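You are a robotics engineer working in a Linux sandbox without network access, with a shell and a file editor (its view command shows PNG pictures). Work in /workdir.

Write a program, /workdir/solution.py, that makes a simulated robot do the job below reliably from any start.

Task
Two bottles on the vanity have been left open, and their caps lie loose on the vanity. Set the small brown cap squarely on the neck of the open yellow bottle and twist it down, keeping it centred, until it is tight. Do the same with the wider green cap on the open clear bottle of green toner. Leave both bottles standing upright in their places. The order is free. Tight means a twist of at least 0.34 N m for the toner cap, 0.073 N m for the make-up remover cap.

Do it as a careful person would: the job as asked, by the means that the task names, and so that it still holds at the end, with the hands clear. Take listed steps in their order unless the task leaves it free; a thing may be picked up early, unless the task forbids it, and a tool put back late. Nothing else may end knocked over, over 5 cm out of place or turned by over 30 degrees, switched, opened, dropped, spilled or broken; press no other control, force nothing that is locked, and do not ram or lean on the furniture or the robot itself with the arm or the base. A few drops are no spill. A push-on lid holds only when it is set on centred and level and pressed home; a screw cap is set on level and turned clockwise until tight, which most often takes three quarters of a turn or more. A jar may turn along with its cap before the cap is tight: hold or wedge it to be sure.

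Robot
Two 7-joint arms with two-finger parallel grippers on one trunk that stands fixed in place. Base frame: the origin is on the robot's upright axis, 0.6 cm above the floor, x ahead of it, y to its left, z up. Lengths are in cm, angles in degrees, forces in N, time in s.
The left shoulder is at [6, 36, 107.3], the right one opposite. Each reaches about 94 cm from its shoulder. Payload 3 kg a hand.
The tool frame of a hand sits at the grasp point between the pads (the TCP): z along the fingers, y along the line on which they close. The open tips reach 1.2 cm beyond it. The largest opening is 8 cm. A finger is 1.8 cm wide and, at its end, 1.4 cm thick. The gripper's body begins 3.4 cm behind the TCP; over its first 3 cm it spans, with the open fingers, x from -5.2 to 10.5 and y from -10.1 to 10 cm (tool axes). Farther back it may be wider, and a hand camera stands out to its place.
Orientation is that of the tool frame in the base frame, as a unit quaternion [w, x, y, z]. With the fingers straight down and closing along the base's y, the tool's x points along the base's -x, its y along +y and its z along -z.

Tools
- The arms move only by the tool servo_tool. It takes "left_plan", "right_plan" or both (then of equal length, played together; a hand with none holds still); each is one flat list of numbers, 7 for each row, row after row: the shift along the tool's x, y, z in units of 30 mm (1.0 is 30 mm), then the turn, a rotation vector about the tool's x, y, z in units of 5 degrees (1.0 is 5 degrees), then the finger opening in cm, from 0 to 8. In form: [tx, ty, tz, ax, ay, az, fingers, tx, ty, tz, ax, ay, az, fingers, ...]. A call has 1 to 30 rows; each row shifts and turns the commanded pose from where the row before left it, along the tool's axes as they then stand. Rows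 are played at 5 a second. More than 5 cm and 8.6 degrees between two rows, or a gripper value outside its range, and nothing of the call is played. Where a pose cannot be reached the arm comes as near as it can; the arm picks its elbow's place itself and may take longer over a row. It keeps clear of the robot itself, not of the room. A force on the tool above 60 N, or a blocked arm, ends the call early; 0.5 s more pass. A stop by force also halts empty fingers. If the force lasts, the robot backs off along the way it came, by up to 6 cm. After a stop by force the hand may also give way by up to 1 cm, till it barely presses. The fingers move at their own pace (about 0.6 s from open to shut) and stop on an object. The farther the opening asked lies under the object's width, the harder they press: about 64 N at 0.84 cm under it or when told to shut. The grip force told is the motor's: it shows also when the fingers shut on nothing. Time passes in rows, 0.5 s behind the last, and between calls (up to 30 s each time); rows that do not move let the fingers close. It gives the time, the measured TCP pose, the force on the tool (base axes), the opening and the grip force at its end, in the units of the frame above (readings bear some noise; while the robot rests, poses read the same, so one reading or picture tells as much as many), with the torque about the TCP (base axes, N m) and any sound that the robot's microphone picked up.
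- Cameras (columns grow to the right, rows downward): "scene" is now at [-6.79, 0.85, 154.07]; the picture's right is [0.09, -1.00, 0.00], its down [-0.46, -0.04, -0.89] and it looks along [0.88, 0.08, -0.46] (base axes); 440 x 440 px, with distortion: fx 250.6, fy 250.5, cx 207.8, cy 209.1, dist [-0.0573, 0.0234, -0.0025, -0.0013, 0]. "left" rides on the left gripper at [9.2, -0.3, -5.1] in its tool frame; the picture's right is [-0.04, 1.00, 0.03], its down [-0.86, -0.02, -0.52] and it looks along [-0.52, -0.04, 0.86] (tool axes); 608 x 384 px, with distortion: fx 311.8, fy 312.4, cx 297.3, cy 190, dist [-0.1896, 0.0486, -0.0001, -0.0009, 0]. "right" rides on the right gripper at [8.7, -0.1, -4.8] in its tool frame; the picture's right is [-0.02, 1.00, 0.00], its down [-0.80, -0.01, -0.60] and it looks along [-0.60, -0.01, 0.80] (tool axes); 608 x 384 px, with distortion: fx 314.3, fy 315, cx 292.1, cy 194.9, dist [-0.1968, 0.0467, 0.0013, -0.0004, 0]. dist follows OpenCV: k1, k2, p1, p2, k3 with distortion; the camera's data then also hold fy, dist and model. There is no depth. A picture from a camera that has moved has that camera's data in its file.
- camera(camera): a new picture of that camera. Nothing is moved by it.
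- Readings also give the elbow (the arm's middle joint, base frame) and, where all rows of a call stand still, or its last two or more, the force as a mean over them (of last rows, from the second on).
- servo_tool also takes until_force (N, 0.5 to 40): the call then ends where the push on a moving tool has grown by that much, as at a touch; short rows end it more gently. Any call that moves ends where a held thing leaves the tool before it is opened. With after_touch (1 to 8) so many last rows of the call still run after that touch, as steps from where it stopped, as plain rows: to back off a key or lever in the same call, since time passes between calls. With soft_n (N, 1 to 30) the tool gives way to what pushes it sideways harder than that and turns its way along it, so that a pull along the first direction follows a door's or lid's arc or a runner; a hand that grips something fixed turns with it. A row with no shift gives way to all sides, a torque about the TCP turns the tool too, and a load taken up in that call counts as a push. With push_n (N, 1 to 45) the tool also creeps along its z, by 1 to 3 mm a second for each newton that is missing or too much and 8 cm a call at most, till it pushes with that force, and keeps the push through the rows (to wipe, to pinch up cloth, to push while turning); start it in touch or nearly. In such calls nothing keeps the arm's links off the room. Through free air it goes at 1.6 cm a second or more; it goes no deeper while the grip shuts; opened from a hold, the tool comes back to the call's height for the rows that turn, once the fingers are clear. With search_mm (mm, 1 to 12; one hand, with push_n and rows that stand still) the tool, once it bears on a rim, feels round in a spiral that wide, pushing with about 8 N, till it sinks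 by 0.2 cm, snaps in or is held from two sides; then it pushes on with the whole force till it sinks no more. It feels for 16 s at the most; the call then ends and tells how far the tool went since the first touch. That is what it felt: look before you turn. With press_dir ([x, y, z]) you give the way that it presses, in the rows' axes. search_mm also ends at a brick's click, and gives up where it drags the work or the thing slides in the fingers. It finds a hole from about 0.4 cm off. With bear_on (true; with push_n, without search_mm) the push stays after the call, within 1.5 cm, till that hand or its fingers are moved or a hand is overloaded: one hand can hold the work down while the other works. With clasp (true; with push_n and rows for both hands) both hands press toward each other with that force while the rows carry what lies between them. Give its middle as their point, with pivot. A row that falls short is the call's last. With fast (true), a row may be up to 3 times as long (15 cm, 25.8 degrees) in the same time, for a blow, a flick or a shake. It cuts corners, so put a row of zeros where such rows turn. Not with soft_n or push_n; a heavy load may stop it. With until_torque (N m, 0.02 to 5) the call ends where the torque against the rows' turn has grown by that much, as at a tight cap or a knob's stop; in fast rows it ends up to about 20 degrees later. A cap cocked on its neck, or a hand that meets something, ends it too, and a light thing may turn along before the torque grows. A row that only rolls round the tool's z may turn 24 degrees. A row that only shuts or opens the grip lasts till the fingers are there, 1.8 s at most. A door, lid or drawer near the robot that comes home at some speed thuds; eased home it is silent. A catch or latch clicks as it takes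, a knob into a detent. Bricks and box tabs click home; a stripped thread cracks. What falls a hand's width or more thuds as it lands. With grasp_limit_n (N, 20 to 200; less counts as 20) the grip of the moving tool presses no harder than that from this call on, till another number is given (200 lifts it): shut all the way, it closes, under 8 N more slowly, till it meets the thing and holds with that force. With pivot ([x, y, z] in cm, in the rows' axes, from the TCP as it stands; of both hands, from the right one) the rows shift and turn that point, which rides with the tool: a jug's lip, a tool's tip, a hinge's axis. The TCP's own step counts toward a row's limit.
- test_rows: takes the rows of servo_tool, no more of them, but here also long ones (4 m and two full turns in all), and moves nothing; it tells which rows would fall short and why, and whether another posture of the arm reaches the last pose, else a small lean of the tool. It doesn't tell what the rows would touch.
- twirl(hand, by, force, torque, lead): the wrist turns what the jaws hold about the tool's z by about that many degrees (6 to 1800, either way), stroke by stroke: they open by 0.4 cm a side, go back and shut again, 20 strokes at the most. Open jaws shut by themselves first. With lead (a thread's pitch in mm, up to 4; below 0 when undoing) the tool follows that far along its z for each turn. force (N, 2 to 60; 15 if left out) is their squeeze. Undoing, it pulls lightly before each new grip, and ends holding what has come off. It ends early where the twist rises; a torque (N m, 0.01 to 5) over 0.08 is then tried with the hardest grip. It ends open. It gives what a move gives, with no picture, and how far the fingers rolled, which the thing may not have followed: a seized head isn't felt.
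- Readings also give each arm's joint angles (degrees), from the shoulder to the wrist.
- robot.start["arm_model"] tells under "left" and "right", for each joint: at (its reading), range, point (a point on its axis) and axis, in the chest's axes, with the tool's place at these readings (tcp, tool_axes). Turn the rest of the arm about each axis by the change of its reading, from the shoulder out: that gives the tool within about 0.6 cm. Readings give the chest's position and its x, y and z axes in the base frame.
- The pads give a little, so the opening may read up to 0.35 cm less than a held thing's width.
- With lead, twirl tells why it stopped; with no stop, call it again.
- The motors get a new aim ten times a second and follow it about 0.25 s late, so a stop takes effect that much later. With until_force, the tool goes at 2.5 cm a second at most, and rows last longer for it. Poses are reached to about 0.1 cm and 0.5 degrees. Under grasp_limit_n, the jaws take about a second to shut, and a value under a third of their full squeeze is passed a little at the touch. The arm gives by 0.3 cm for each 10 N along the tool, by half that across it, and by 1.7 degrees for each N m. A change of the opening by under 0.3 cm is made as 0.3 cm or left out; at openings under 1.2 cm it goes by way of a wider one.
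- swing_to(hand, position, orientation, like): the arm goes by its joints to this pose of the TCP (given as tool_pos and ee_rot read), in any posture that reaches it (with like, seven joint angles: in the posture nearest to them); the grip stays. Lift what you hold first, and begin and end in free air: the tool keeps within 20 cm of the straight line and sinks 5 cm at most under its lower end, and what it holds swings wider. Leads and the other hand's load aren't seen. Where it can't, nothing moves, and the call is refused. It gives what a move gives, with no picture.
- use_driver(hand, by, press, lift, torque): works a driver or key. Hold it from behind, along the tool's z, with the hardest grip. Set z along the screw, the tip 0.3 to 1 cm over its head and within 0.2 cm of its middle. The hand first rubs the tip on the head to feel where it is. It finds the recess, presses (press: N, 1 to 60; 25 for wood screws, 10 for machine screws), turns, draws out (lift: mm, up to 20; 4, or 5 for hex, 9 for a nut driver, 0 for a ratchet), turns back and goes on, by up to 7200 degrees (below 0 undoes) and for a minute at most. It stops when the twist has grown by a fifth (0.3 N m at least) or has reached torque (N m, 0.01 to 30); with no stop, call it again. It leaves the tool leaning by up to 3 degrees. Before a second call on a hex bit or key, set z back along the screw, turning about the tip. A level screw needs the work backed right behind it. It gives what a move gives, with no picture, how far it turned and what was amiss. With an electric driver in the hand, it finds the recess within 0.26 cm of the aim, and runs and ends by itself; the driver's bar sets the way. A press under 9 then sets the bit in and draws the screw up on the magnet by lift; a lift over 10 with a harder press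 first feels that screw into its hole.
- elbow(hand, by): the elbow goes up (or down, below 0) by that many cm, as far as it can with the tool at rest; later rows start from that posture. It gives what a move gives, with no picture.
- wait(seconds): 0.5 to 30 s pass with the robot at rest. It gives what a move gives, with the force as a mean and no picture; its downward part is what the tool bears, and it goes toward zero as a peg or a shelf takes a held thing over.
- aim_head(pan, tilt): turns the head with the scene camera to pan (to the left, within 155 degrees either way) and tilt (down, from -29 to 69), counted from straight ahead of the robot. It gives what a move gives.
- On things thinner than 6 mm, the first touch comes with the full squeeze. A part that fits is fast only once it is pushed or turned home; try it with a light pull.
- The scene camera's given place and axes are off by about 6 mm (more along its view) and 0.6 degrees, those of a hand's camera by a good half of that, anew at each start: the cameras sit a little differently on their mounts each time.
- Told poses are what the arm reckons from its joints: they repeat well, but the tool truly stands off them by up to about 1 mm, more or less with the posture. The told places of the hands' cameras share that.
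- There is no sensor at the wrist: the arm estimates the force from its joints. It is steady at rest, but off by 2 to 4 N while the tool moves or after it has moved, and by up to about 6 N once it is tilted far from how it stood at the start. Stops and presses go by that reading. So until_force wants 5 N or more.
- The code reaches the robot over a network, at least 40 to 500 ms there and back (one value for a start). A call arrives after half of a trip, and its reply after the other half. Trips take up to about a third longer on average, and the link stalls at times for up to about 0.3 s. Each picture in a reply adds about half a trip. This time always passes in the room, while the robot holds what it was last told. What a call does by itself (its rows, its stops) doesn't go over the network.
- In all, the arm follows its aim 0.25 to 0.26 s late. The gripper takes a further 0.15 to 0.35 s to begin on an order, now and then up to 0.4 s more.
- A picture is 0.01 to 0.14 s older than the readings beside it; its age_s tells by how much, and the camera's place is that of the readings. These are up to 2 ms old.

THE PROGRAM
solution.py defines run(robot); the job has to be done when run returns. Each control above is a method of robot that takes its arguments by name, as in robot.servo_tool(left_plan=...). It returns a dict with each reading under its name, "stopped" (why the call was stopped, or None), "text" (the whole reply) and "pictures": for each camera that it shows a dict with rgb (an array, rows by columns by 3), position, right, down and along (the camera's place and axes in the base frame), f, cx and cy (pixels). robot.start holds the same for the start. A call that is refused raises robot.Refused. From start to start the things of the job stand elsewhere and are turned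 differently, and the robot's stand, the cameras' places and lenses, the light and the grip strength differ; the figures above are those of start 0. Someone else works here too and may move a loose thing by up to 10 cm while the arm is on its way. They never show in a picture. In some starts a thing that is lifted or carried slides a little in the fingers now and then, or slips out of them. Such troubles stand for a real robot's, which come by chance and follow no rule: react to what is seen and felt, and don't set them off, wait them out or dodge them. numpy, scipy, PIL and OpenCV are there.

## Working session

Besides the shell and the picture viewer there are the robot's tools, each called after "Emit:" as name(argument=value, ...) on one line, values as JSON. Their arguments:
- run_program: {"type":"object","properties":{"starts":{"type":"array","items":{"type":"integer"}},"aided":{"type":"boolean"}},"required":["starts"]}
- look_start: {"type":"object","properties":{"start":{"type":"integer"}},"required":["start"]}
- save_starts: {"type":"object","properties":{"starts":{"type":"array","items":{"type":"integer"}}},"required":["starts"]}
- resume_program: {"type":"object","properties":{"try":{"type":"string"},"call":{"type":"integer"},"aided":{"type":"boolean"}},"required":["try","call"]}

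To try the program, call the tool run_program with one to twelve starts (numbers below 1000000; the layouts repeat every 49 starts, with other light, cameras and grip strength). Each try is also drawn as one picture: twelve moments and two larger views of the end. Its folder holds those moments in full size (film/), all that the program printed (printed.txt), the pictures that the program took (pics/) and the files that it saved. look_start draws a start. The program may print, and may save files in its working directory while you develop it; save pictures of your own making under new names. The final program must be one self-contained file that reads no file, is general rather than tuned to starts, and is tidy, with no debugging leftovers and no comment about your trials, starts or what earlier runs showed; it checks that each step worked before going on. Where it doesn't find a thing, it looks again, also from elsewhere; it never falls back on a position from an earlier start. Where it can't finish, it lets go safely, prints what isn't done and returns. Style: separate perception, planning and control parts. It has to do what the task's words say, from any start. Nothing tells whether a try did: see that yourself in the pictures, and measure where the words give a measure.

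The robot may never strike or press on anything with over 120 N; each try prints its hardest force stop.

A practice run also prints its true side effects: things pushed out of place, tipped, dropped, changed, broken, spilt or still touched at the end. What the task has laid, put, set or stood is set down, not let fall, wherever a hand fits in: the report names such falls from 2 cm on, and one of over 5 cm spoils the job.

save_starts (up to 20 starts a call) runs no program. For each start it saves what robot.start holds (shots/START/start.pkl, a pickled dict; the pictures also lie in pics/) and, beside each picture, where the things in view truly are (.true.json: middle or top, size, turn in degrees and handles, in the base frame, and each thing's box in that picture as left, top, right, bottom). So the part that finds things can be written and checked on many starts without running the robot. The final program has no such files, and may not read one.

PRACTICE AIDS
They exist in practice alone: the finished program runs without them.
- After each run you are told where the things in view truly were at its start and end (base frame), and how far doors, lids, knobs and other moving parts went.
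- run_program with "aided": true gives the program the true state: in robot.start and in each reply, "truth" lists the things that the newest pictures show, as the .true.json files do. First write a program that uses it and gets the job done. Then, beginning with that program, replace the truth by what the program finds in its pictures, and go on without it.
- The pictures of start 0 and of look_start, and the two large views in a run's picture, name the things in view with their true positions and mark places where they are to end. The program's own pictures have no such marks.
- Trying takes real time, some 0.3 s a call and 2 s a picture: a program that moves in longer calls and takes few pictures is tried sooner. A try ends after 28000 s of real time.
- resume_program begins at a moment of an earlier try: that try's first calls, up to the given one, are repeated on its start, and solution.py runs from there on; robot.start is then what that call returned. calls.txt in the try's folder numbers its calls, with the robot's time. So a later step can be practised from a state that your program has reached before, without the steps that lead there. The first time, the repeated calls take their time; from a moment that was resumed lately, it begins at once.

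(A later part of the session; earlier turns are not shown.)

Emit:
run_program(starts=[238,301,417,523,649,764,879,982,1107,1213,1340,1441])

```text
start 238: the program ran to its end; ended at 594 s after 298 calls; force stops 0; side effects: none; picture: runs/029_start238/film.png
truly, at the start (base frame, cm): make-up remover bottle middle [81.7, 12.9, 94.0], turned 22.0 degrees; toner bottle middle [70.7, 12.0, 94.8], turned -87.0 degrees; make-up remover cap middle [67.6, -8.2, 87.6], turned -87.0 degrees; toner cap middle [60.6, 1.8, 87.7], turned -89.0 degrees; eye pencil middle [73.6, -2.9, 86.8], turned -5.0 degrees; tweezers arm middle [71.0, 1.3, 86.8], turned to -0.0 degrees (shut 0.0, open 5.0); tweezers middle [70.8, 1.7, 86.8], turned -151.0 degrees; mascara middle [97.6, -7.4, 119.7], turned -87.0 degrees; lipstick cap middle [97.3, -3.3, 118.9], turned -117.0 degrees; lipstick cap middle [96.9, -1.1, 118.9], turned -117.0 degrees; lipstick middle [96.9, -1.1, 117.2], turned -117.0 degrees; tweezers arm middle [71.8, 4.7, 86.8], turned to -0.0 degrees (shut 0.0, open 5.0); tweezers middle [71.6, 5.1, 86.8], turned -153.0 degrees; powder brush middle [80.6, -5.5, 87.9], turned 9.0 degrees; eye cream tube middle [96.8, 2.8, 118.4], turned -99.0 degrees; tail comb middle [79.6, -10.0, 86.6], turned -178.0 degrees
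truly, at the end (base frame, cm): make-up remover bottle middle [81.6, 12.8, 94.0], turned 23.0 degrees; toner bottle middle [70.6, 12.0, 94.8], turned -88.0 degrees; toner cap middle [70.6, 12.0, 102.0], turned 48.0 degrees; make-up remover cap middle [81.6, 12.8, 101.4], turned 60.0 degrees; tail comb middle [79.6, -10.0, 86.6], turned -178.0 degrees
truly, parts that move: tweezers arm turns from 0 (shut) to 5 (open) degrees: -0 at the start, -0 to -0 on the way, -0 at the end; tweezers arm turns from 0 (shut) to 5 (open) degrees: -0 at the start, -0 to -0 on the way, -0 at the end; tweezers arm turns from 0 (shut) to 5 (open) degrees: -0 at the start, -0 to -0 on the way, -0 at the end; blush compact lid turns from 0 (shut) to 125 (open) degrees: -0 at the start, -0 to -0 on the way, -0 at the end; blush compact lid turns from 0 (shut) to 125 (open) degrees: -0 at the start, -0 to -0 on the way, -0 at the end; right sink stopper slides from 0 (shut) to 14 (open) mm: 14 at the start, 14 to 14 on the way, 14 at the end; organiser wide upper drawer slides from 0 (shut) to 105 (open) mm: 0.3 at the start, 0.3 to 0.3 on the way, 0.3 at the end; powder compact lid turns from 0 (shut) to 125 (open) degrees: -0 at the start, -0 to -0 on the way, -0 at the end
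The green cap stopped against 0.55 N m after 271 degrees.
The brown cap stopped against 0.25 N m after 261 degrees.
Both caps are tight and both bottles are back.

start 301: the program ran to its end; ended at 534 s after 286 calls; force stops 0; side effects: none; picture: runs/029_start301/film.png
truly, at the start (base frame, cm): make-up remover bottle middle [79.7, 7.3, 94.5], turned -5.0 degrees; toner bottle middle [71.8, 11.2, 95.3], turned -53.0 degrees; make-up remover cap middle [60.6, -9.9, 88.1], turned -92.0 degrees; toner cap middle [55.3, -0.4, 88.2], turned -88.0 degrees; eye pencil middle [67.0, -5.2, 87.4], turned -10.0 degrees; tweezers arm middle [64.8, -0.7, 87.4], turned to -0.0 degrees (shut 0.0, open 5.0); tweezers middle [64.6, -0.3, 87.4], turned -156.0 degrees; lipstick cap middle [89.9, -9.5, 118.9], turned -122.0 degrees; mascara middle [90.4, -11.7, 119.7], turned -92.0 degrees; lipstick middle [89.9, -9.5, 117.2], turned -122.0 degrees; lipstick cap middle [90.5, -7.5, 118.9], turned -122.0 degrees; lipstick middle [90.5, -7.5, 117.2], turned -122.0 degrees; lipstick cap middle [90.2, -5.4, 118.9], turned -122.0 degrees; lipstick middle [90.2, -5.4, 117.2], turned -122.0 degrees; tweezers arm middle [65.8, 2.7, 87.4], turned to -0.0 degrees (shut 0.0, open 5.0); tweezers middle [65.7, 3.2, 87.4], turned -158.0 degrees
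truly, at the end (base frame, cm): make-up remover bottle middle [79.6, 7.3, 94.5], turned -10.0 degrees; toner bottle middle [71.7, 11.3, 95.3], turned -50.0 degrees; toner cap middle [71.7, 11.3, 102.6], turned 54.0 degrees; make-up remover cap middle [79.6, 7.3, 102.0], turned 42.0 degrees; tail comb middle [72.4, -13.0, 87.1], turned 177.0 degrees; eye pencil middle [67.0, -5.2, 87.4], turned -10.0 degrees; emery board middle [88.9, 5.2, 116.2], turned 89.0 degrees; tweezers middle [65.7, 3.2, 87.4], turned -158.0 degrees
truly, parts that move: tweezers arm turns from 0 (shut) to 5 (open) degrees: -0 at the start, -0 to -0 on the way, -0 at the end; tweezers arm turns from 0 (shut) to 5 (open) degrees: -0 at the start, -0 to -0 on the way, -0 at the end; blush compact lid turns from 0 (shut) to 125 (open) degrees: -0 at the start, -0 to -0 on the way, -0 at the end; blush compact lid turns from 0 (shut) to 125 (open) degrees: -0 at the start, -0 to -0 on the way, -0 at the end; organiser wide upper drawer slides from 0 (shut) to 104 (open) mm: 0.7 at the start, 0.7 to 0.7 on the way, 0.7 at the end; eyeshadow quad lid turns from 0 (shut) to 125 (open) degrees: -0 at the start, -0 to -0 on the way, -0 at the end; blush compact lid turns from 0 (shut) to 125 (open) degrees: -0 at the start, -0 to -0 on the way, -0 at the end; powder compact lid turns from 0 (shut) to 125 (open) degrees: -0 at the start, -0 to -0 on the way, -0 at the end
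The green cap stopped against 0.55 N m after 277 degrees.
The brown cap stopped against 0.25 N m after 262 degrees.
Both caps are tight and both bottles are back.

start 417: the program ran to its end; ended at 613 s after 296 calls; force stops 0; side effects: none; picture: runs/029_start417/film.png
truly, at the start (base frame, cm): make-up remover bottle middle [84.8, 2.0, 94.6], turned 39.0 degrees; toner bottle middle [71.7, 7.2, 95.4], turned 150.0 degrees; make-up remover cap middle [65.2, -13.7, 88.2], turned -94.0 degrees; toner cap middle [60.4, -2.1, 88.3], turned -97.0 degrees; eye pencil middle [71.6, -9.2, 87.4], turned -12.0 degrees; mascara middle [95.4, -16.6, 119.4], turned -94.0 degrees; lipstick cap middle [95.0, -14.5, 118.6], turned -125.0 degrees; lipstick middle [95.0, -14.5, 116.9], turned -125.0 degrees; tweezers arm middle [69.6, -4.7, 87.5], turned to -0.0 degrees (shut 0.0, open 5.0); tweezers middle [69.4, -4.3, 87.5], turned -158.0 degrees; lipstick cap middle [95.8, -12.4, 118.6], turned -124.0 degrees; lipstick middle [95.8, -12.4, 116.9], turned -124.0 degrees; lipstick cap middle [95.6, -10.1, 118.6], turned -125.0 degrees; lipstick middle [95.6, -10.1, 116.9], turned -125.0 degrees; tail comb middle [76.8, -16.9, 87.2], turned 175.0 degrees; powder brush middle [78.3, -12.6, 88.5], turned 1.0 degrees
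truly, at the end (base frame, cm): make-up remover bottle middle [84.6, 2.2, 94.6], turned 44.0 degrees; toner bottle middle [71.6, 7.6, 95.4], turned 156.0 degrees; toner cap middle [71.6, 7.6, 102.7], turned 114.0 degrees
truly, parts that move: tweezers arm turns from 0 (shut) to 5 (open) degrees: -0 at the start, -0 to -0 on the way, -0 at the end; tweezers arm turns from 0 (shut) to 5 (open) degrees: -0 at the start, -0 to -0 on the way, -0 at the end; tweezers arm turns from 0 (shut) to 5 (open) degrees: -0 at the start, -0 to -0 on the way, -0 at the end; blush compact lid turns from 0 (shut) to 125 (open) degrees: -0 at the start, -0 to -0 on the way, -0 at the end; blush compact lid turns from 0 (shut) to 125 (open) degrees: -0 at the start, -0 to -0 on the way, -0 at the end; right sink stopper slides from 0 (shut) to 14 (open) mm: 14 at the start, 14 to 14 on the way, 14 at the end; blush compact lid turns from 0 (shut) to 125 (open) degrees: -0 at the start, -0 to -0 on the way, -0 at the end; organiser wide upper drawer slides from 0 (shut) to 102 (open) mm: 1.4 at the start, 1.4 to 1.4 on the way, 1.4 at the end
The green cap stopped against 0.55 N m after 277 degrees.
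The brown cap stopped against 0.25 N m after 277 degrees.
Both caps are tight and both bottles are back.

start 523: the program ran to its end; ended at 659 s after 307 calls; force stops 0; side effects: none; picture: runs/029_start523/film.png
truly, at the start (base frame, cm): make-up remover bottle middle [76.8, 14.5, 93.0], turned -130.0 degrees; toner bottle middle [63.8, 13.9, 93.8], turned 126.0 degrees; make-up remover cap middle [64.3, -5.6, 86.6], turned -83.0 degrees; mascara middle [94.1, -3.1, 118.6], turned -83.0 degrees; lipstick middle [93.3, -1.1, 116.1], turned -113.0 degrees; lipstick cap middle [93.3, -1.1, 117.8], turned -113.0 degrees; lipstick middle [93.5, 1.1, 116.1], turned -113.0 degrees; lipstick cap middle [93.5, 1.1, 117.8], turned -113.0 degrees; tail comb middle [76.3, -6.4, 85.6], turned -174.0 degrees; lipstick middle [92.9, 3.4, 116.1], turned -113.0 degrees; lipstick cap middle [92.9, 3.4, 117.8], turned -113.0 degrees; lip gloss middle [96.4, -1.9, 108.7], turned 7.0 degrees; eye pencil middle [69.7, 0.1, 85.8], turned -1.0 degrees; false lashes box middle [93.3, 1.3, 104.2], turned -83.0 degrees; lash serum bottle middle [97.4, -0.7, 118.5], turned -113.0 degrees; powder brush middle [76.9, -2.0, 86.8], turned 13.0 degrees
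truly, at the end (base frame, cm): make-up remover bottle middle [76.8, 14.5, 93.0], turned -136.0 degrees; toner bottle middle [64.0, 13.9, 93.8], turned 128.0 degrees; toner cap middle [64.0, 13.9, 101.0], turned 60.0 degrees; make-up remover cap middle [76.8, 14.5, 100.4], turned 59.0 degrees; emery board middle [90.0, 14.1, 115.2], turned 99.0 degrees; tweezers middle [67.2, 7.9, 85.8], turned -149.0 degrees; tweezers arm middle [67.4, 7.5, 85.8], turned to -0.0 degrees (shut 0.0, open 5.0); lip gloss middle [95.1, 14.9, 117.9], turned -83.0 degrees; mascara middle [94.4, 15.2, 108.7], turned 7.0 degrees; lip gloss middle [92.8, 10.1, 117.9], turned -83.0 degrees; blush compact lid middle [92.2, 12.4, 105.6], turned to -0.0 degrees (shut 0.0, open 125.0); tail comb middle [76.3, -6.4, 85.6], turned -174.0 degrees
truly, parts that move: tweezers arm turns from 0 (shut) to 5 (open) degrees: -0 at the start, -0 to -0 on the way, -0 at the end; tweezers arm turns from 0 (shut) to 5 (open) degrees: -0 at the start, -0 to -0 on the way, -0 at the end; tweezers arm turns from 0 (shut) to 5 (open) degrees: -0 at the start, -0 to -0 on the way, -0 at the end; blush compact lid turns from 0 (shut) to 125 (open) degrees: -0 at the start, -0 to -0 on the way, -0 at the end; blush compact lid turns from 0 (shut) to 125 (open) degrees: -0 at the start, -0 to -0 on the way, -0 at the end; blush compact lid turns from 0 (shut) to 125 (open) degrees: -0 at the start, -0 to -0 on the way, -0 at the end; right sink stopper slides from 0 (shut) to 14 (open) mm: 14 at the start, 14 to 14 on the way, 14 at the end; organiser wide upper drawer slides from 0 (shut) to 105 (open) mm: 0 at the start, 0 to 0 on the way, 0 at the end
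The green cap stopped against 0.55 N m after 261 degrees.
The brown cap stopped against 0.25 N m after 261 degrees.
Both caps are tight and both bottles are back.

start 649: the program ran to its end; ended at 767 s after 385 calls; force stops 0; side effects: none; picture: runs/029_start649/film.png
truly, at the start (base frame, cm): make-up remover bottle middle [79.7, 16.7, 94.1], turned 18.0 degrees; toner bottle middle [61.2, 13.1, 94.9], turned -95.0 degrees; make-up remover cap middle [61.8, -6.4, 87.7], turned -83.0 degrees; emery board middle [87.0, 13.0, 116.7], turned 98.0 degrees; toner cap middle [54.8, 3.5, 87.8], turned -84.0 degrees; lip gloss middle [92.0, 13.9, 119.5], turned -83.0 degrees; blush compact lid middle [89.0, 11.7, 106.9], turned to -0.0 degrees (shut 0.0, open 125.0); lip gloss middle [89.8, 9.2, 119.5], turned -83.0 degrees; blush compact middle [89.0, 11.7, 106.1], turned -87.0 degrees; lipstick cap middle [90.3, -1.6, 119.4], turned -113.0 degrees; mascara middle [91.1, -3.6, 120.2], turned -83.0 degrees; blush compact lid middle [89.0, 11.6, 105.3], turned to -0.0 degrees (shut 0.0, open 125.0); eye pencil middle [94.1, 15.4, 122.1], turned -83.0 degrees; eye pencil middle [67.9, -0.6, 87.0], turned -1.0 degrees; lipstick middle [90.2, -1.6, 117.7], turned -113.0 degrees; mascara middle [91.4, 12.3, 110.2], turned 7.0 degrees
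truly, at the end (base frame, cm): make-up remover bottle middle [79.7, 16.6, 94.1], turned 18.0 degrees; toner bottle middle [61.3, 12.9, 94.9], turned -101.0 degrees; toner cap middle [61.3, 12.9, 102.2], turned 50.0 degrees; make-up remover cap middle [79.7, 16.6, 101.6], turned 52.0 degrees; emery board middle [87.0, 13.0, 116.7], turned 98.0 degrees; mascara middle [91.1, 14.6, 110.2], turned 7.0 degrees; blush compact lid middle [89.0, 11.7, 106.9], turned to -0.0 degrees (shut 0.0, open 125.0); lip gloss middle [92.0, 13.9, 119.5], turned -83.0 degrees; tweezers middle [65.5, 7.1, 87.0], turned -149.0 degrees; blush compact middle [89.0, 11.7, 106.1], turned -87.0 degrees; blush compact lid middle [89.0, 11.6, 105.3], turned to -0.0 degrees (shut 0.0, open 125.0); tweezers arm middle [65.7, 6.7, 87.0], turned to -0.0 degrees (shut 0.0, open 5.0); lip gloss middle [89.8, 9.2, 119.5], turned -83.0 degrees; blush compact middle [89.0, 11.6, 104.5], turned -83.0 degrees; mascara middle [91.4, 12.3, 110.2], turned 7.0 degrees; eye pencil middle [94.1, 15.4, 122.1], turned -83.0 degrees
truly, parts that move: blush compact lid turns from 0 (shut) to 125 (open) degrees: -0 at the start, -0 to -0 on the way, -0 at the end; blush compact lid turns from 0 (shut) to 125 (open) degrees: -0 at the start, -0 to -0 on the way, -0 at the end; tweezers arm turns from 0 (shut) to 5 (open) degrees: -0 at the start, -0 to -0 on the way, -0 at the end; tweezers arm turns from 0 (shut) to 5 (open) degrees: -0 at the start, -0 to -0 on the way, -0 at the end; tweezers arm turns from 0 (shut) to 5 (open) degrees: -0 at the start, -0 to -0 on the way, -0 at the end; blush compact lid turns from 0 (shut) to 125 (open) degrees: -0 at the start, -0 to -0 on the way, -0 at the end; organiser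 small upper drawer slides from 0 (shut) to 107 (open) mm: 0.3 at the start, 0.3 to 0.3 on the way, 0.3 at the end; organiser third drawer slides from 0 (shut) to 107 (open) mm: 0.2 at the start, 0.2 to 0.2 on the way, 0.2 at the end
close bottle: the green cap turns without getting tight
The brown cap stopped against 0.25 N m after 271 degrees.
Not done: the green cap is not tight on the toner bottle

start 764: the program ran to its end; ended at 672 s after 302 calls; force stops 0; side effects: none; picture: runs/029_start764/film.png
truly, at the start (base frame, cm): make-up remover bottle middle [75.6, 4.9, 94.8], turned -63.0 degrees; toner bottle middle [64.9, 6.7, 95.6], turned -90.0 degrees; mascara middle [90.5, -14.1, 120.3], turned -90.0 degrees; lipstick cap middle [89.9, -12.1, 119.5], turned -120.0 degrees; lipstick middle [89.9, -12.1, 117.8], turned -120.0 degrees; lipstick cap middle [90.4, -10.0, 119.5], turned -120.0 degrees; lipstick middle [90.4, -10.0, 117.8], turned -120.0 degrees; lipstick cap middle [90.2, -7.8, 119.5], turned -120.0 degrees; lipstick middle [90.2, -7.8, 117.8], turned -120.0 degrees; lip mask box middle [94.2, -14.3, 118.2], turned -90.0 degrees; lash serum bottle middle [93.9, -12.2, 120.2], turned -120.0 degrees; eye cream tube middle [90.2, -3.8, 119.0], turned -102.0 degrees; lash serum cap middle [93.9, -12.2, 126.6], turned -120.0 degrees; lip gloss middle [92.8, -13.5, 110.4], turned 0.0 degrees; mascara middle [92.8, -11.4, 110.4], turned 0.0 degrees; false lashes box middle [90.2, -10.0, 105.9], turned -90.0 degrees
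truly, at the end (base frame, cm): make-up remover bottle middle [75.7, 4.9, 94.8], turned -63.0 degrees; toner bottle middle [64.8, 6.9, 95.6], turned -90.0 degrees; toner cap middle [64.8, 6.9, 102.8], turned 41.0 degrees; make-up remover cap middle [75.7, 4.9, 102.2], turned 57.0 degrees; tail comb middle [72.7, -15.6, 87.4], turned 179.0 degrees
truly, parts that move: tweezers arm turns from 0 (shut) to 5 (open) degrees: -0 at the start, -0 to -0 on the way, -0 at the end; tweezers arm turns from 0 (shut) to 5 (open) degrees: -0 at the start, -0 to -0 on the way, -0 at the end; blush compact lid turns from 0 (shut) to 125 (open) degrees: -0 at the start, -0 to -0 on the way, -0 at the end; organiser small upper drawer slides from 0 (shut) to 105 (open) mm: 0.2 at the start, 0.2 to 0.2 on the way, 0.2 at the end; blush compact lid turns from 0 (shut) to 125 (open) degrees: -0 at the start, -0 to -0 on the way, -0 at the end; blush compact lid turns from 0 (shut) to 125 (open) degrees: -0 at the start, -0 to -0 on the way, -0 at the end; organiser wide upper drawer slides from 0 (shut) to 105 (open) mm: 0.2 at the start, 0.2 to 0.2 on the way, 0.2 at the end; tweezers arm turns from 0 (shut) to 5 (open) degrees: -0 at the start, -0 to -0 on the way, -0 at the end
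The green cap stopped against 0.55 N m after 271 degrees.
The brown cap stopped against 0.25 N m after 262 degrees.
Both caps are tight and both bottles are back.

start 879: the program ran to its end; ended at 575 s after 305 calls; force stops 0; side effects: none; picture: runs/029_start879/film.png
truly, at the start (base frame, cm): make-up remover bottle middle [78.4, 9.5, 94.0], turned -20.0 degrees; toner bottle middle [71.3, 10.1, 94.8], turned 153.0 degrees; make-up remover cap middle [66.3, -12.1, 87.6], turned -87.0 degrees; emery board middle [91.9, 6.6, 115.6], turned 95.0 degrees; lip gloss middle [97.1, 7.1, 118.3], turned -87.0 degrees; lip gloss middle [94.4, 2.4, 118.3], turned -87.0 degrees; mascara middle [94.8, -11.1, 119.0], turned -87.0 degrees; lipstick cap middle [94.1, -8.9, 118.2], turned -117.0 degrees; eye pencil middle [99.4, 8.5, 121.1], turned -87.0 degrees; toner cap middle [59.5, -0.7, 87.6], turned -92.0 degrees; eye pencil middle [72.5, -6.0, 86.8], turned -5.0 degrees; eye cream tube middle [93.9, -0.3, 117.7], turned -99.0 degrees; mascara middle [96.5, 7.2, 109.3], turned 3.0 degrees; lip pencil middle [99.5, 6.9, 119.1], turned -87.0 degrees; setting mist cap middle [98.1, 3.5, 125.2], turned -112.0 degrees; blush compact lid middle [94.1, 4.5, 106.0], turned to -0.0 degrees (shut 0.0, open 125.0)
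truly, at the end (base frame, cm): make-up remover bottle middle [78.4, 9.5, 94.0], turned -21.0 degrees; toner bottle middle [71.2, 10.1, 94.8], turned 157.0 degrees; toner cap middle [71.2, 10.1, 102.0], turned 108.0 degrees; make-up remover cap middle [78.4, 9.5, 101.4], turned 47.0 degrees; mascara middle [94.8, -11.1, 119.0], turned -87.0 degrees; tail comb middle [78.3, -13.1, 86.6], turned -178.0 degrees; lipstick middle [94.1, -8.9, 116.5], turned -117.0 degrees; lipstick cap middle [94.1, -8.9, 118.2], turned -117.0 degrees
truly, parts that move: blush compact lid turns from 0 (shut) to 125 (open) degrees: -0 at the start, -0 to -0 on the way, -0 at the end; tweezers arm turns from 0 (shut) to 5 (open) degrees: -0 at the start, -0 to -0 on the way, -0 at the end; tweezers arm turns from 0 (shut) to 5 (open) degrees: -0 at the start, -0 to -0 on the way, -0 at the end; tweezers arm turns from 0 (shut) to 5 (open) degrees: -0 at the start, -0 to -0 on the way, -0 at the end; organiser small upper drawer slides from 0 (shut) to 103 (open) mm: 0.2 at the start, 0.2 to 0.2 on the way, 0.2 at the end; organiser wide upper drawer slides from 0 (shut) to 103 (open) mm: 0.2 at the start, 0.2 to 0.2 on the way, 0.2 at the end; eyeshadow quad lid turns from 0 (shut) to 125 (open) degrees: -0 at the start, -0 to -0 on the way, -0 at the end; powder compact lid turns from 0 (shut) to 125 (open) degrees: -0 at the start, -0 to -0 on the way, -0 at the end
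The green cap stopped against 0.55 N m after 271 degrees.
The brown cap stopped against 0.25 N m after 277 degrees.
Both caps are tight and both bottles are back.

start 982: the program ran to its end; ended at 608 s after 282 calls; force stops 0; side effects: none; picture: runs/029_start982/film.png
truly, at the start (base frame, cm): make-up remover bottle middle [85.0, 5.4, 93.3], turned 167.0 degrees; toner bottle middle [73.5, 6.4, 94.1], turned 80.0 degrees; emery board middle [91.6, 1.6, 115.5], turned 91.0 degrees; make-up remover cap middle [64.0, -14.1, 86.9], turned -91.0 degrees; mascara middle [93.3, -15.4, 119.0], turned -91.0 degrees; lipstick cap middle [92.8, -13.3, 118.2], turned -121.0 degrees; lipstick cap middle [93.3, -11.2, 118.2], turned -121.0 degrees; lipstick cap middle [93.0, -9.0, 118.2], turned -121.0 degrees; lip gloss middle [96.6, 1.7, 118.3], turned -91.0 degrees; lip gloss middle [93.8, -2.5, 118.3], turned -91.0 degrees; toner cap middle [58.1, -5.0, 86.9], turned -86.0 degrees; lash serum bottle middle [96.7, -13.5, 118.9], turned -121.0 degrees; lash serum cap middle [96.7, -13.5, 125.2], turned -121.0 degrees; lip gloss middle [95.6, -14.9, 109.1], turned -1.0 degrees; mascara middle [95.9, 2.5, 109.1], turned -1.0 degrees; eye pencil middle [70.9, -9.2, 86.1], turned -9.0 degrees
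truly, at the end (base frame, cm): make-up remover bottle middle [85.1, 5.3, 93.3], turned 168.0 degrees; toner bottle middle [73.5, 6.4, 94.1], turned 81.0 degrees; toner cap middle [73.5, 6.4, 101.3], turned 50.0 degrees; tail comb middle [76.2, -16.5, 85.9], turned 178.0 degrees
truly, parts that move: tweezers arm turns from 0 (shut) to 5 (open) degrees: -0 at the start, -0 to -0 on the way, -0 at the end; tweezers arm turns from 0 (shut) to 5 (open) degrees: -0 at the start, -0 to -0 on the way, -0 at the end; blush compact lid turns from 0 (shut) to 125 (open) degrees: -0 at the start, -0 to -0 on the way, -0 at the end; organiser small upper drawer slides from 0 (shut) to 105 (open) mm: 0.1 at the start, 0.1 to 0.1 on the way, 0.1 at the end; blush compact lid turns from 0 (shut) to 125 (open) degrees: -0 at the start, -0 to -0 on the way, -0 at the end; blush compact lid turns from 0 (shut) to 125 (open) degrees: -0 at the start, -0 to -0 on the way, -0 at the end; organiser wide upper drawer slides from 0 (shut) to 105 (open) mm: 0.2 at the start, 0.2 to 0.2 on the way, 0.2 at the end; powder compact lid turns from 0 (shut) to 125 (open) degrees: -0 at the start, -0 to -0 on the way, -0 at the end
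The green cap stopped against 0.55 N m after 277 degrees.
The brown cap stopped against 0.25 N m after 342 degrees.
Both caps are tight and both bottles are back.

start 1107: the program ran to its end; ended at 649 s after 298 calls; force stops 0; side effects: none; picture: runs/029_start1107/film.png
truly, at the start (base frame, cm): make-up remover bottle middle [75.6, 5.0, 94.8], turned -63.0 degrees; toner bottle middle [64.8, 6.7, 95.6], turned -90.0 degrees; mascara middle [90.5, -14.1, 120.3], turned -90.0 degrees; lipstick cap middle [90.0, -12.0, 119.5], turned -120.0 degrees; lipstick middle [90.0, -12.0, 117.8], turned -120.0 degrees; lipstick cap middle [90.4, -9.9, 119.5], turned -120.0 degrees; lipstick middle [90.4, -9.9, 117.8], turned -120.0 degrees; lipstick cap middle [90.2, -7.8, 119.5], turned -120.0 degrees; lip gloss middle [92.8, -13.5, 110.4], turned 0.0 degrees; make-up remover cap middle [60.8, -13.3, 88.4], turned -90.0 degrees; lash serum bottle middle [93.9, -12.1, 120.2], turned -120.0 degrees; false lashes box middle [90.2, -10.0, 105.9], turned -90.0 degrees; mascara middle [92.8, -11.3, 110.4], turned 0.0 degrees; lash serum cap middle [93.9, -12.1, 126.6], turned -120.0 degrees; eye cream tube middle [90.2, -3.8, 119.0], turned -102.0 degrees; lip gloss middle [92.8, -9.1, 110.4], turned 0.0 degrees
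truly, at the end (base frame, cm): make-up remover bottle middle [75.7, 5.1, 94.8], turned -63.0 degrees; toner bottle middle [64.7, 7.1, 95.6], turned -88.0 degrees; toner cap middle [64.7, 7.1, 102.8], turned 44.0 degrees; make-up remover cap middle [75.7, 5.1, 102.2], turned 57.0 degrees; tail comb middle [72.7, -15.5, 87.4], turned 179.0 degrees
truly, parts that move: tweezers arm turns from 0 (shut) to 5 (open) degrees: -0 at the start, -0 to -0 on the way, -0 at the end; tweezers arm turns from 0 (shut) to 5 (open) degrees: -0 at the start, -0 to -0 on the way, -0 at the end; blush compact lid turns from 0 (shut) to 125 (open) degrees: -0 at the start, -0 to -0 on the way, -0 at the end; organiser wide upper drawer slides from 0 (shut) to 105 (open) mm: 0.2 at the start, 0.2 to 0.2 on the way, 0.2 at the end; tweezers arm turns from 0 (shut) to 5 (open) degrees: -0 at the start, -0 to -0 on the way, -0 at the end; right sink stopper slides from 0 (shut) to 14 (open) mm: 14 at the start, 14 to 14 on the way, 14 at the end; blush compact lid turns from 0 (shut) to 125 (open) degrees: -0 at the start, -0 to -0 on the way, -0 at the end; blush compact lid turns from 0 (shut) to 125 (open) degrees: -0 at the start, -0 to -0 on the way, -0 at the end
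The green cap stopped against 0.55 N m after 276 degrees.
The brown cap stopped against 0.25 N m after 272 degrees.
Both caps are tight and both bottles are back.

start 1213: the program ran to its end; ended at 614 s after 293 calls; force stops 0; side effects: none; picture: runs/029_start1213/film.png
truly, at the start (base frame, cm): make-up remover bottle middle [76.2, 8.7, 93.7], turned -130.0 degrees; toner bottle middle [64.0, 11.0, 94.5], turned 177.0 degrees; lipstick cap middle [88.5, -11.1, 118.5], turned -122.0 degrees; mascara middle [89.1, -13.3, 119.3], turned -92.0 degrees; make-up remover cap middle [59.5, -11.0, 87.3], turned -92.0 degrees; lipstick middle [88.5, -11.1, 116.8], turned -122.0 degrees; lipstick cap middle [89.1, -9.0, 118.5], turned -122.0 degrees; lipstick cap middle [88.9, -6.7, 118.5], turned -122.0 degrees; lipstick middle [89.1, -9.0, 116.8], turned -122.0 degrees; lipstick middle [88.9, -6.7, 116.8], turned -122.0 degrees; toner cap middle [53.9, 0.2, 87.4], turned -89.0 degrees; eye cream tube middle [89.1, -2.5, 117.9], turned -104.0 degrees; eye pencil middle [66.0, -6.4, 86.5], turned -10.0 degrees; lash serum cap middle [92.7, -11.4, 125.5], turned -122.0 degrees; lash serum bottle middle [92.7, -11.4, 119.2], turned -122.0 degrees; tweezers arm middle [63.8, -1.9, 86.6], turned to -0.0 degrees (shut 0.0, open 5.0)
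truly, at the end (base frame, cm): make-up remover bottle middle [76.2, 8.7, 93.7], turned -130.0 degrees; toner bottle middle [63.9, 11.1, 94.5], turned 176.0 degrees; toner cap middle [63.9, 11.1, 101.8], turned 48.0 degrees; make-up remover cap middle [76.2, 8.7, 101.2], turned 55.0 degrees; emery board middle [87.7, 4.6, 115.9], turned 90.0 degrees; tail comb middle [71.4, -14.0, 86.3], turned 177.0 degrees
truly, parts that move: tweezers arm turns from 0 (shut) to 5 (open) degrees: -0 at the start, -0 to -0 on the way, -0 at the end; tweezers arm turns from 0 (shut) to 5 (open) degrees: -0 at the start, -0 to -0 on the way, -0 at the end; tweezers arm turns from 0 (shut) to 5 (open) degrees: -0 at the start, -0 to -0 on the way, -0 at the end; blush compact lid turns from 0 (shut) to 125 (open) degrees: -0 at the start, -0 to -0 on the way, -0 at the end; blush compact lid turns from 0 (shut) to 125 (open) degrees: -0 at the start, -0 to -0 on the way, -0 at the end; right sink stopper slides from 0 (shut) to 14 (open) mm: 14 at the start, 14 to 14 on the way, 14 at the end; blush compact lid turns from 0 (shut) to 125 (open) degrees: -0 at the start, -0 to -0 on the way, -0 at the end; organiser wide upper drawer slides from 0 (shut) to 105 (open) mm: 0.3 at the start, 0.3 to 0.3 on the way, 0.3 at the end
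The green cap stopped against 0.55 N m after 272 degrees.
The brown cap stopped against 0.25 N m after 272 degrees.
Both caps are tight and both bottles are back.

start 1340: the program ran to its end; ended at 558 s after 312 calls; force stops 0; side effects: none; picture: runs/029_start1340/film.png
truly, at the start (base frame, cm): make-up remover bottle middle [80.8, 20.0, 93.1], turned -129.0 degrees; toner bottle middle [69.7, 17.9, 93.9], turned -140.0 degrees; make-up remover cap middle [65.8, -2.5, 86.7], turned -83.0 degrees; toner cap middle [58.4, 6.0, 86.8], turned -85.0 degrees; lipstick cap middle [94.6, 2.6, 117.7], turned -113.0 degrees; mascara middle [95.4, 0.8, 118.5], turned -83.0 degrees; lipstick middle [94.6, 2.6, 116.0], turned -113.0 degrees; lipstick cap middle [94.8, 4.7, 117.7], turned -113.0 degrees; lipstick cap middle [94.3, 6.8, 117.7], turned -113.0 degrees; lipstick middle [94.8, 4.7, 116.0], turned -113.0 degrees; lipstick middle [94.3, 6.8, 116.0], turned -113.0 degrees; eye pencil middle [71.9, 3.4, 86.0], turned -1.0 degrees; tweezers arm middle [69.1, 7.3, 86.0], turned to -0.0 degrees (shut 0.0, open 5.0); tweezers middle [68.9, 7.7, 86.0], turned -147.0 degrees; eye cream tube middle [93.8, 10.6, 117.1], turned -96.0 degrees; lash serum cap middle [98.5, 3.0, 124.7], turned -113.0 degrees
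truly, at the end (base frame, cm): make-up remover bottle middle [80.9, 19.9, 93.1], turned -128.0 degrees; toner bottle middle [69.7, 17.8, 93.9], turned -139.0 degrees; toner cap middle [69.7, 17.8, 101.2], turned 53.0 degrees; make-up remover cap middle [80.9, 19.9, 100.6], turned 55.0 degrees; emery board middle [91.4, 16.8, 114.9], turned 98.0 degrees; tweezers middle [69.5, 11.0, 86.0], turned -149.0 degrees; tweezers arm middle [69.7, 10.6, 86.0], turned to -0.0 degrees (shut 0.0, open 5.0); tweezers middle [68.9, 7.7, 86.0], turned -147.0 degrees; tweezers arm middle [69.1, 7.3, 86.0], turned to -0.0 degrees (shut 0.0, open 5.0); tail comb middle [78.2, -3.1, 85.7], turned -174.0 degrees; mascara middle [95.3, 18.1, 108.7], turned 6.0 degrees; blush compact lid middle [93.1, 15.4, 105.2], turned to -0.0 degrees (shut 0.0, open 125.0); lip gloss middle [94.1, 13.2, 117.8], turned -83.0 degrees; lip gloss middle [96.3, 17.7, 117.8], turned -83.0 degrees; blush compact middle [93.2, 15.4, 104.4], turned -87.0 degrees; blush compact lid middle [93.2, 15.4, 103.7], turned to -0.0 degrees (shut 0.0, open 125.0)
truly, parts that move: tweezers arm turns from 0 (shut) to 5 (open) degrees: -0 at the start, -0 to -0 on the way, -0 at the end; tweezers arm turns from 0 (shut) to 5 (open) degrees: -0 at the start, -0 to -0 on the way, -0 at the end; tweezers arm turns from 0 (shut) to 5 (open) degrees: -0 at the start, -0 to -0 on the way, -0 at the end; blush compact lid turns from 0 (shut) to 125 (open) degrees: -0 at the start, -0 to -0 on the way, -0 at the end; organiser small upper drawer slides from 0 (shut) to 104 (open) mm: 0.2 at the start, 0.2 to 0.2 on the way, 0.2 at the end; blush compact lid turns from 0 (shut) to 125 (open) degrees: -0 at the start, -0 to -0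 on the way, -0 at the end; blush compact lid turns from 0 (shut) to 125 (open) degrees: -0 at the start, -0 to -0 on the way, -0 at the end; organiser wide upper drawer slides from 0 (shut) to 104 (open) mm: 0.6 at the start, 0.6 to 0.6 on the way, 0.6 at the end
The green cap stopped against 0.55 N m after 271 degrees.
The brown cap stopped against 0.25 N m after 272 degrees.
Both caps are tight and both bottles are back.

start 1441: the program ran to its end; ended at 630 s after 332 calls; force stops 0; side effects: none; picture: runs/029_start1441/film.png
truly, at the start (base frame, cm): make-up remover bottle middle [77.9, 7.0, 93.9], turned -63.0 degrees; toner bottle middle [66.3, 11.0, 94.7], turned -88.0 degrees; mascara middle [87.9, -14.2, 120.4], turned -95.0 degrees; lipstick middle [87.5, -12.0, 117.9], turned -125.0 degrees; lipstick cap middle [87.5, -12.0, 119.6], turned -125.0 degrees; lipstick middle [88.2, -9.9, 117.9], turned -125.0 degrees; lipstick cap middle [88.2, -9.9, 119.6], turned -125.0 degrees; lip gloss middle [90.3, -13.9, 110.4], turned -5.0 degrees; lipstick middle [88.1, -7.7, 117.9], turned -125.0 degrees; lipstick cap middle [88.1, -7.7, 119.6], turned -125.0 degrees; false lashes box middle [87.9, -10.0, 105.7], turned -95.0 degrees; make-up remover cap middle [58.4, -10.7, 87.5], turned -95.0 degrees; mascara middle [90.5, -11.6, 110.4], turned -5.0 degrees; lash serum bottle middle [91.6, -12.4, 120.3], turned -125.0 degrees; emery board middle [87.4, 3.2, 117.0], turned 87.0 degrees; organiser small upper drawer middle [91.3, -10.7, 110.4], slid to 0.01 (shut 0.0, open 10.9)
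truly, at the end (base frame, cm): make-up remover bottle middle [77.9, 6.9, 93.9], turned -63.0 degrees; toner bottle middle [66.5, 10.1, 94.7], turned -80.0 degrees; toner cap middle [66.5, 10.1, 101.9], turned 66.0 degrees; make-up remover cap middle [77.9, 6.9, 101.3], turned 53.0 degrees; tail comb middle [70.2, -14.1, 86.5], turned 174.0 degrees; emery board middle [87.4, 3.2, 117.0], turned 87.0 degrees
truly, parts that move: organiser small upper drawer slides from 0 (shut) to 109 (open) mm: 0.1 at the start, 0.1 to 0.1 on the way, 0.1 at the end; tweezers arm turns from 0 (shut) to 5 (open) degrees: -0 at the start, -0 to -0 on the way, -0 at the end; tweezers arm turns from 0 (shut) to 5 (open) degrees: -0 at the start, -0 to -0 on the way, -0 at the end; tweezers arm turns from 0 (shut) to 5 (open) degrees: -0 at the start, -0 to -0 on the way, -0 at the end; blush compact lid turns from 0 (shut) to 125 (open) degrees: -0 at the start, -0 to -0 on the way, -0 at the end; blush compact lid turns from 0 (shut) to 125 (open) degrees: -0 at the start, -0 to -0 on the way, -0 at the end; organiser wide upper drawer slides from 0 (shut) to 109 (open) mm: 0.1 at the start, 0.1 to 0.1 on the way, 0.1 at the end; right sink stopper slides from 0 (shut) to 14 (open) mm: 14 at the start, 14 to 14 on the way, 14 at the end
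The green cap stopped against 0.55 N m after 261 degrees.
The brown cap stopped against 0.25 N m after 277 degrees.
Both caps are tight and both bottles are back.
```

```bash
cd /workdir; ls; md5sum solution.py; ls runs 2>/dev/null | tail -30; cat dev/sheet.py; cat dev/build.sh
```

```text
dev
pics
runs
shots
solution.py
src
start0
9725c454a60d62f56e0fac79fa52687a  solution.py
022_start34
023_start4
024_start4
025_start36
025_start37
025_start38
025_start39
025_start40
025_start41
025_start42
025_start43
025_start44
025_start45
026_start46
026_start47
026_start48
027_start46
028_start46
029_start1107
029_start1213
029_start1340
029_start1441
029_start238
029_start301
029_start417
029_start523
029_start649
029_start764
029_start879
029_start982
import sys,glob
from PIL import Image,ImageDraw
# sheet.py out cols run:123r,61l ...
items=[]
for a in sys.argv[3:]:
    r,ks=a.split(':')
    for k in ks.split(','):
        c={'l':'left','r':'right'}[k[-1]]
        f=sorted(glob.glob(f'/workdir/runs/{r}/pics/*_{c}.png'))[-1] if k[:-1]=='last' else f'/workdir/runs/{r}/pics/{int(k[:-1]):03d}_{c}.png'
        items.append((f,r[4:]+' '+k))
cols,w,h=int(sys.argv[2]),405,256
S=Image.new('RGB',(cols*w,-(-len(items)//cols)*h))
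for i,(f,t) in enumerate(items):
    im=Image.open(f).convert('RGB').rotate(180).resize((w,h)); ImageDraw.Draw(im).text((4,4),t,fill=(255,0,0)); S.paste(im,(i%cols*w,i//cols*h))
S.save(sys.argv[1])
#!/bin/bash
cd /workdir
cat src/a_head.py src/b_see.py src/c_plan.py src/d_ctl.py > solution.py
if [ "$1" != final ]; then cat dev/harness.py $1 >> solution.py; fi
python3 -m pyflakes solution.py 2>/dev/null; python3 -c "import solution" && wc -l solution.py
```

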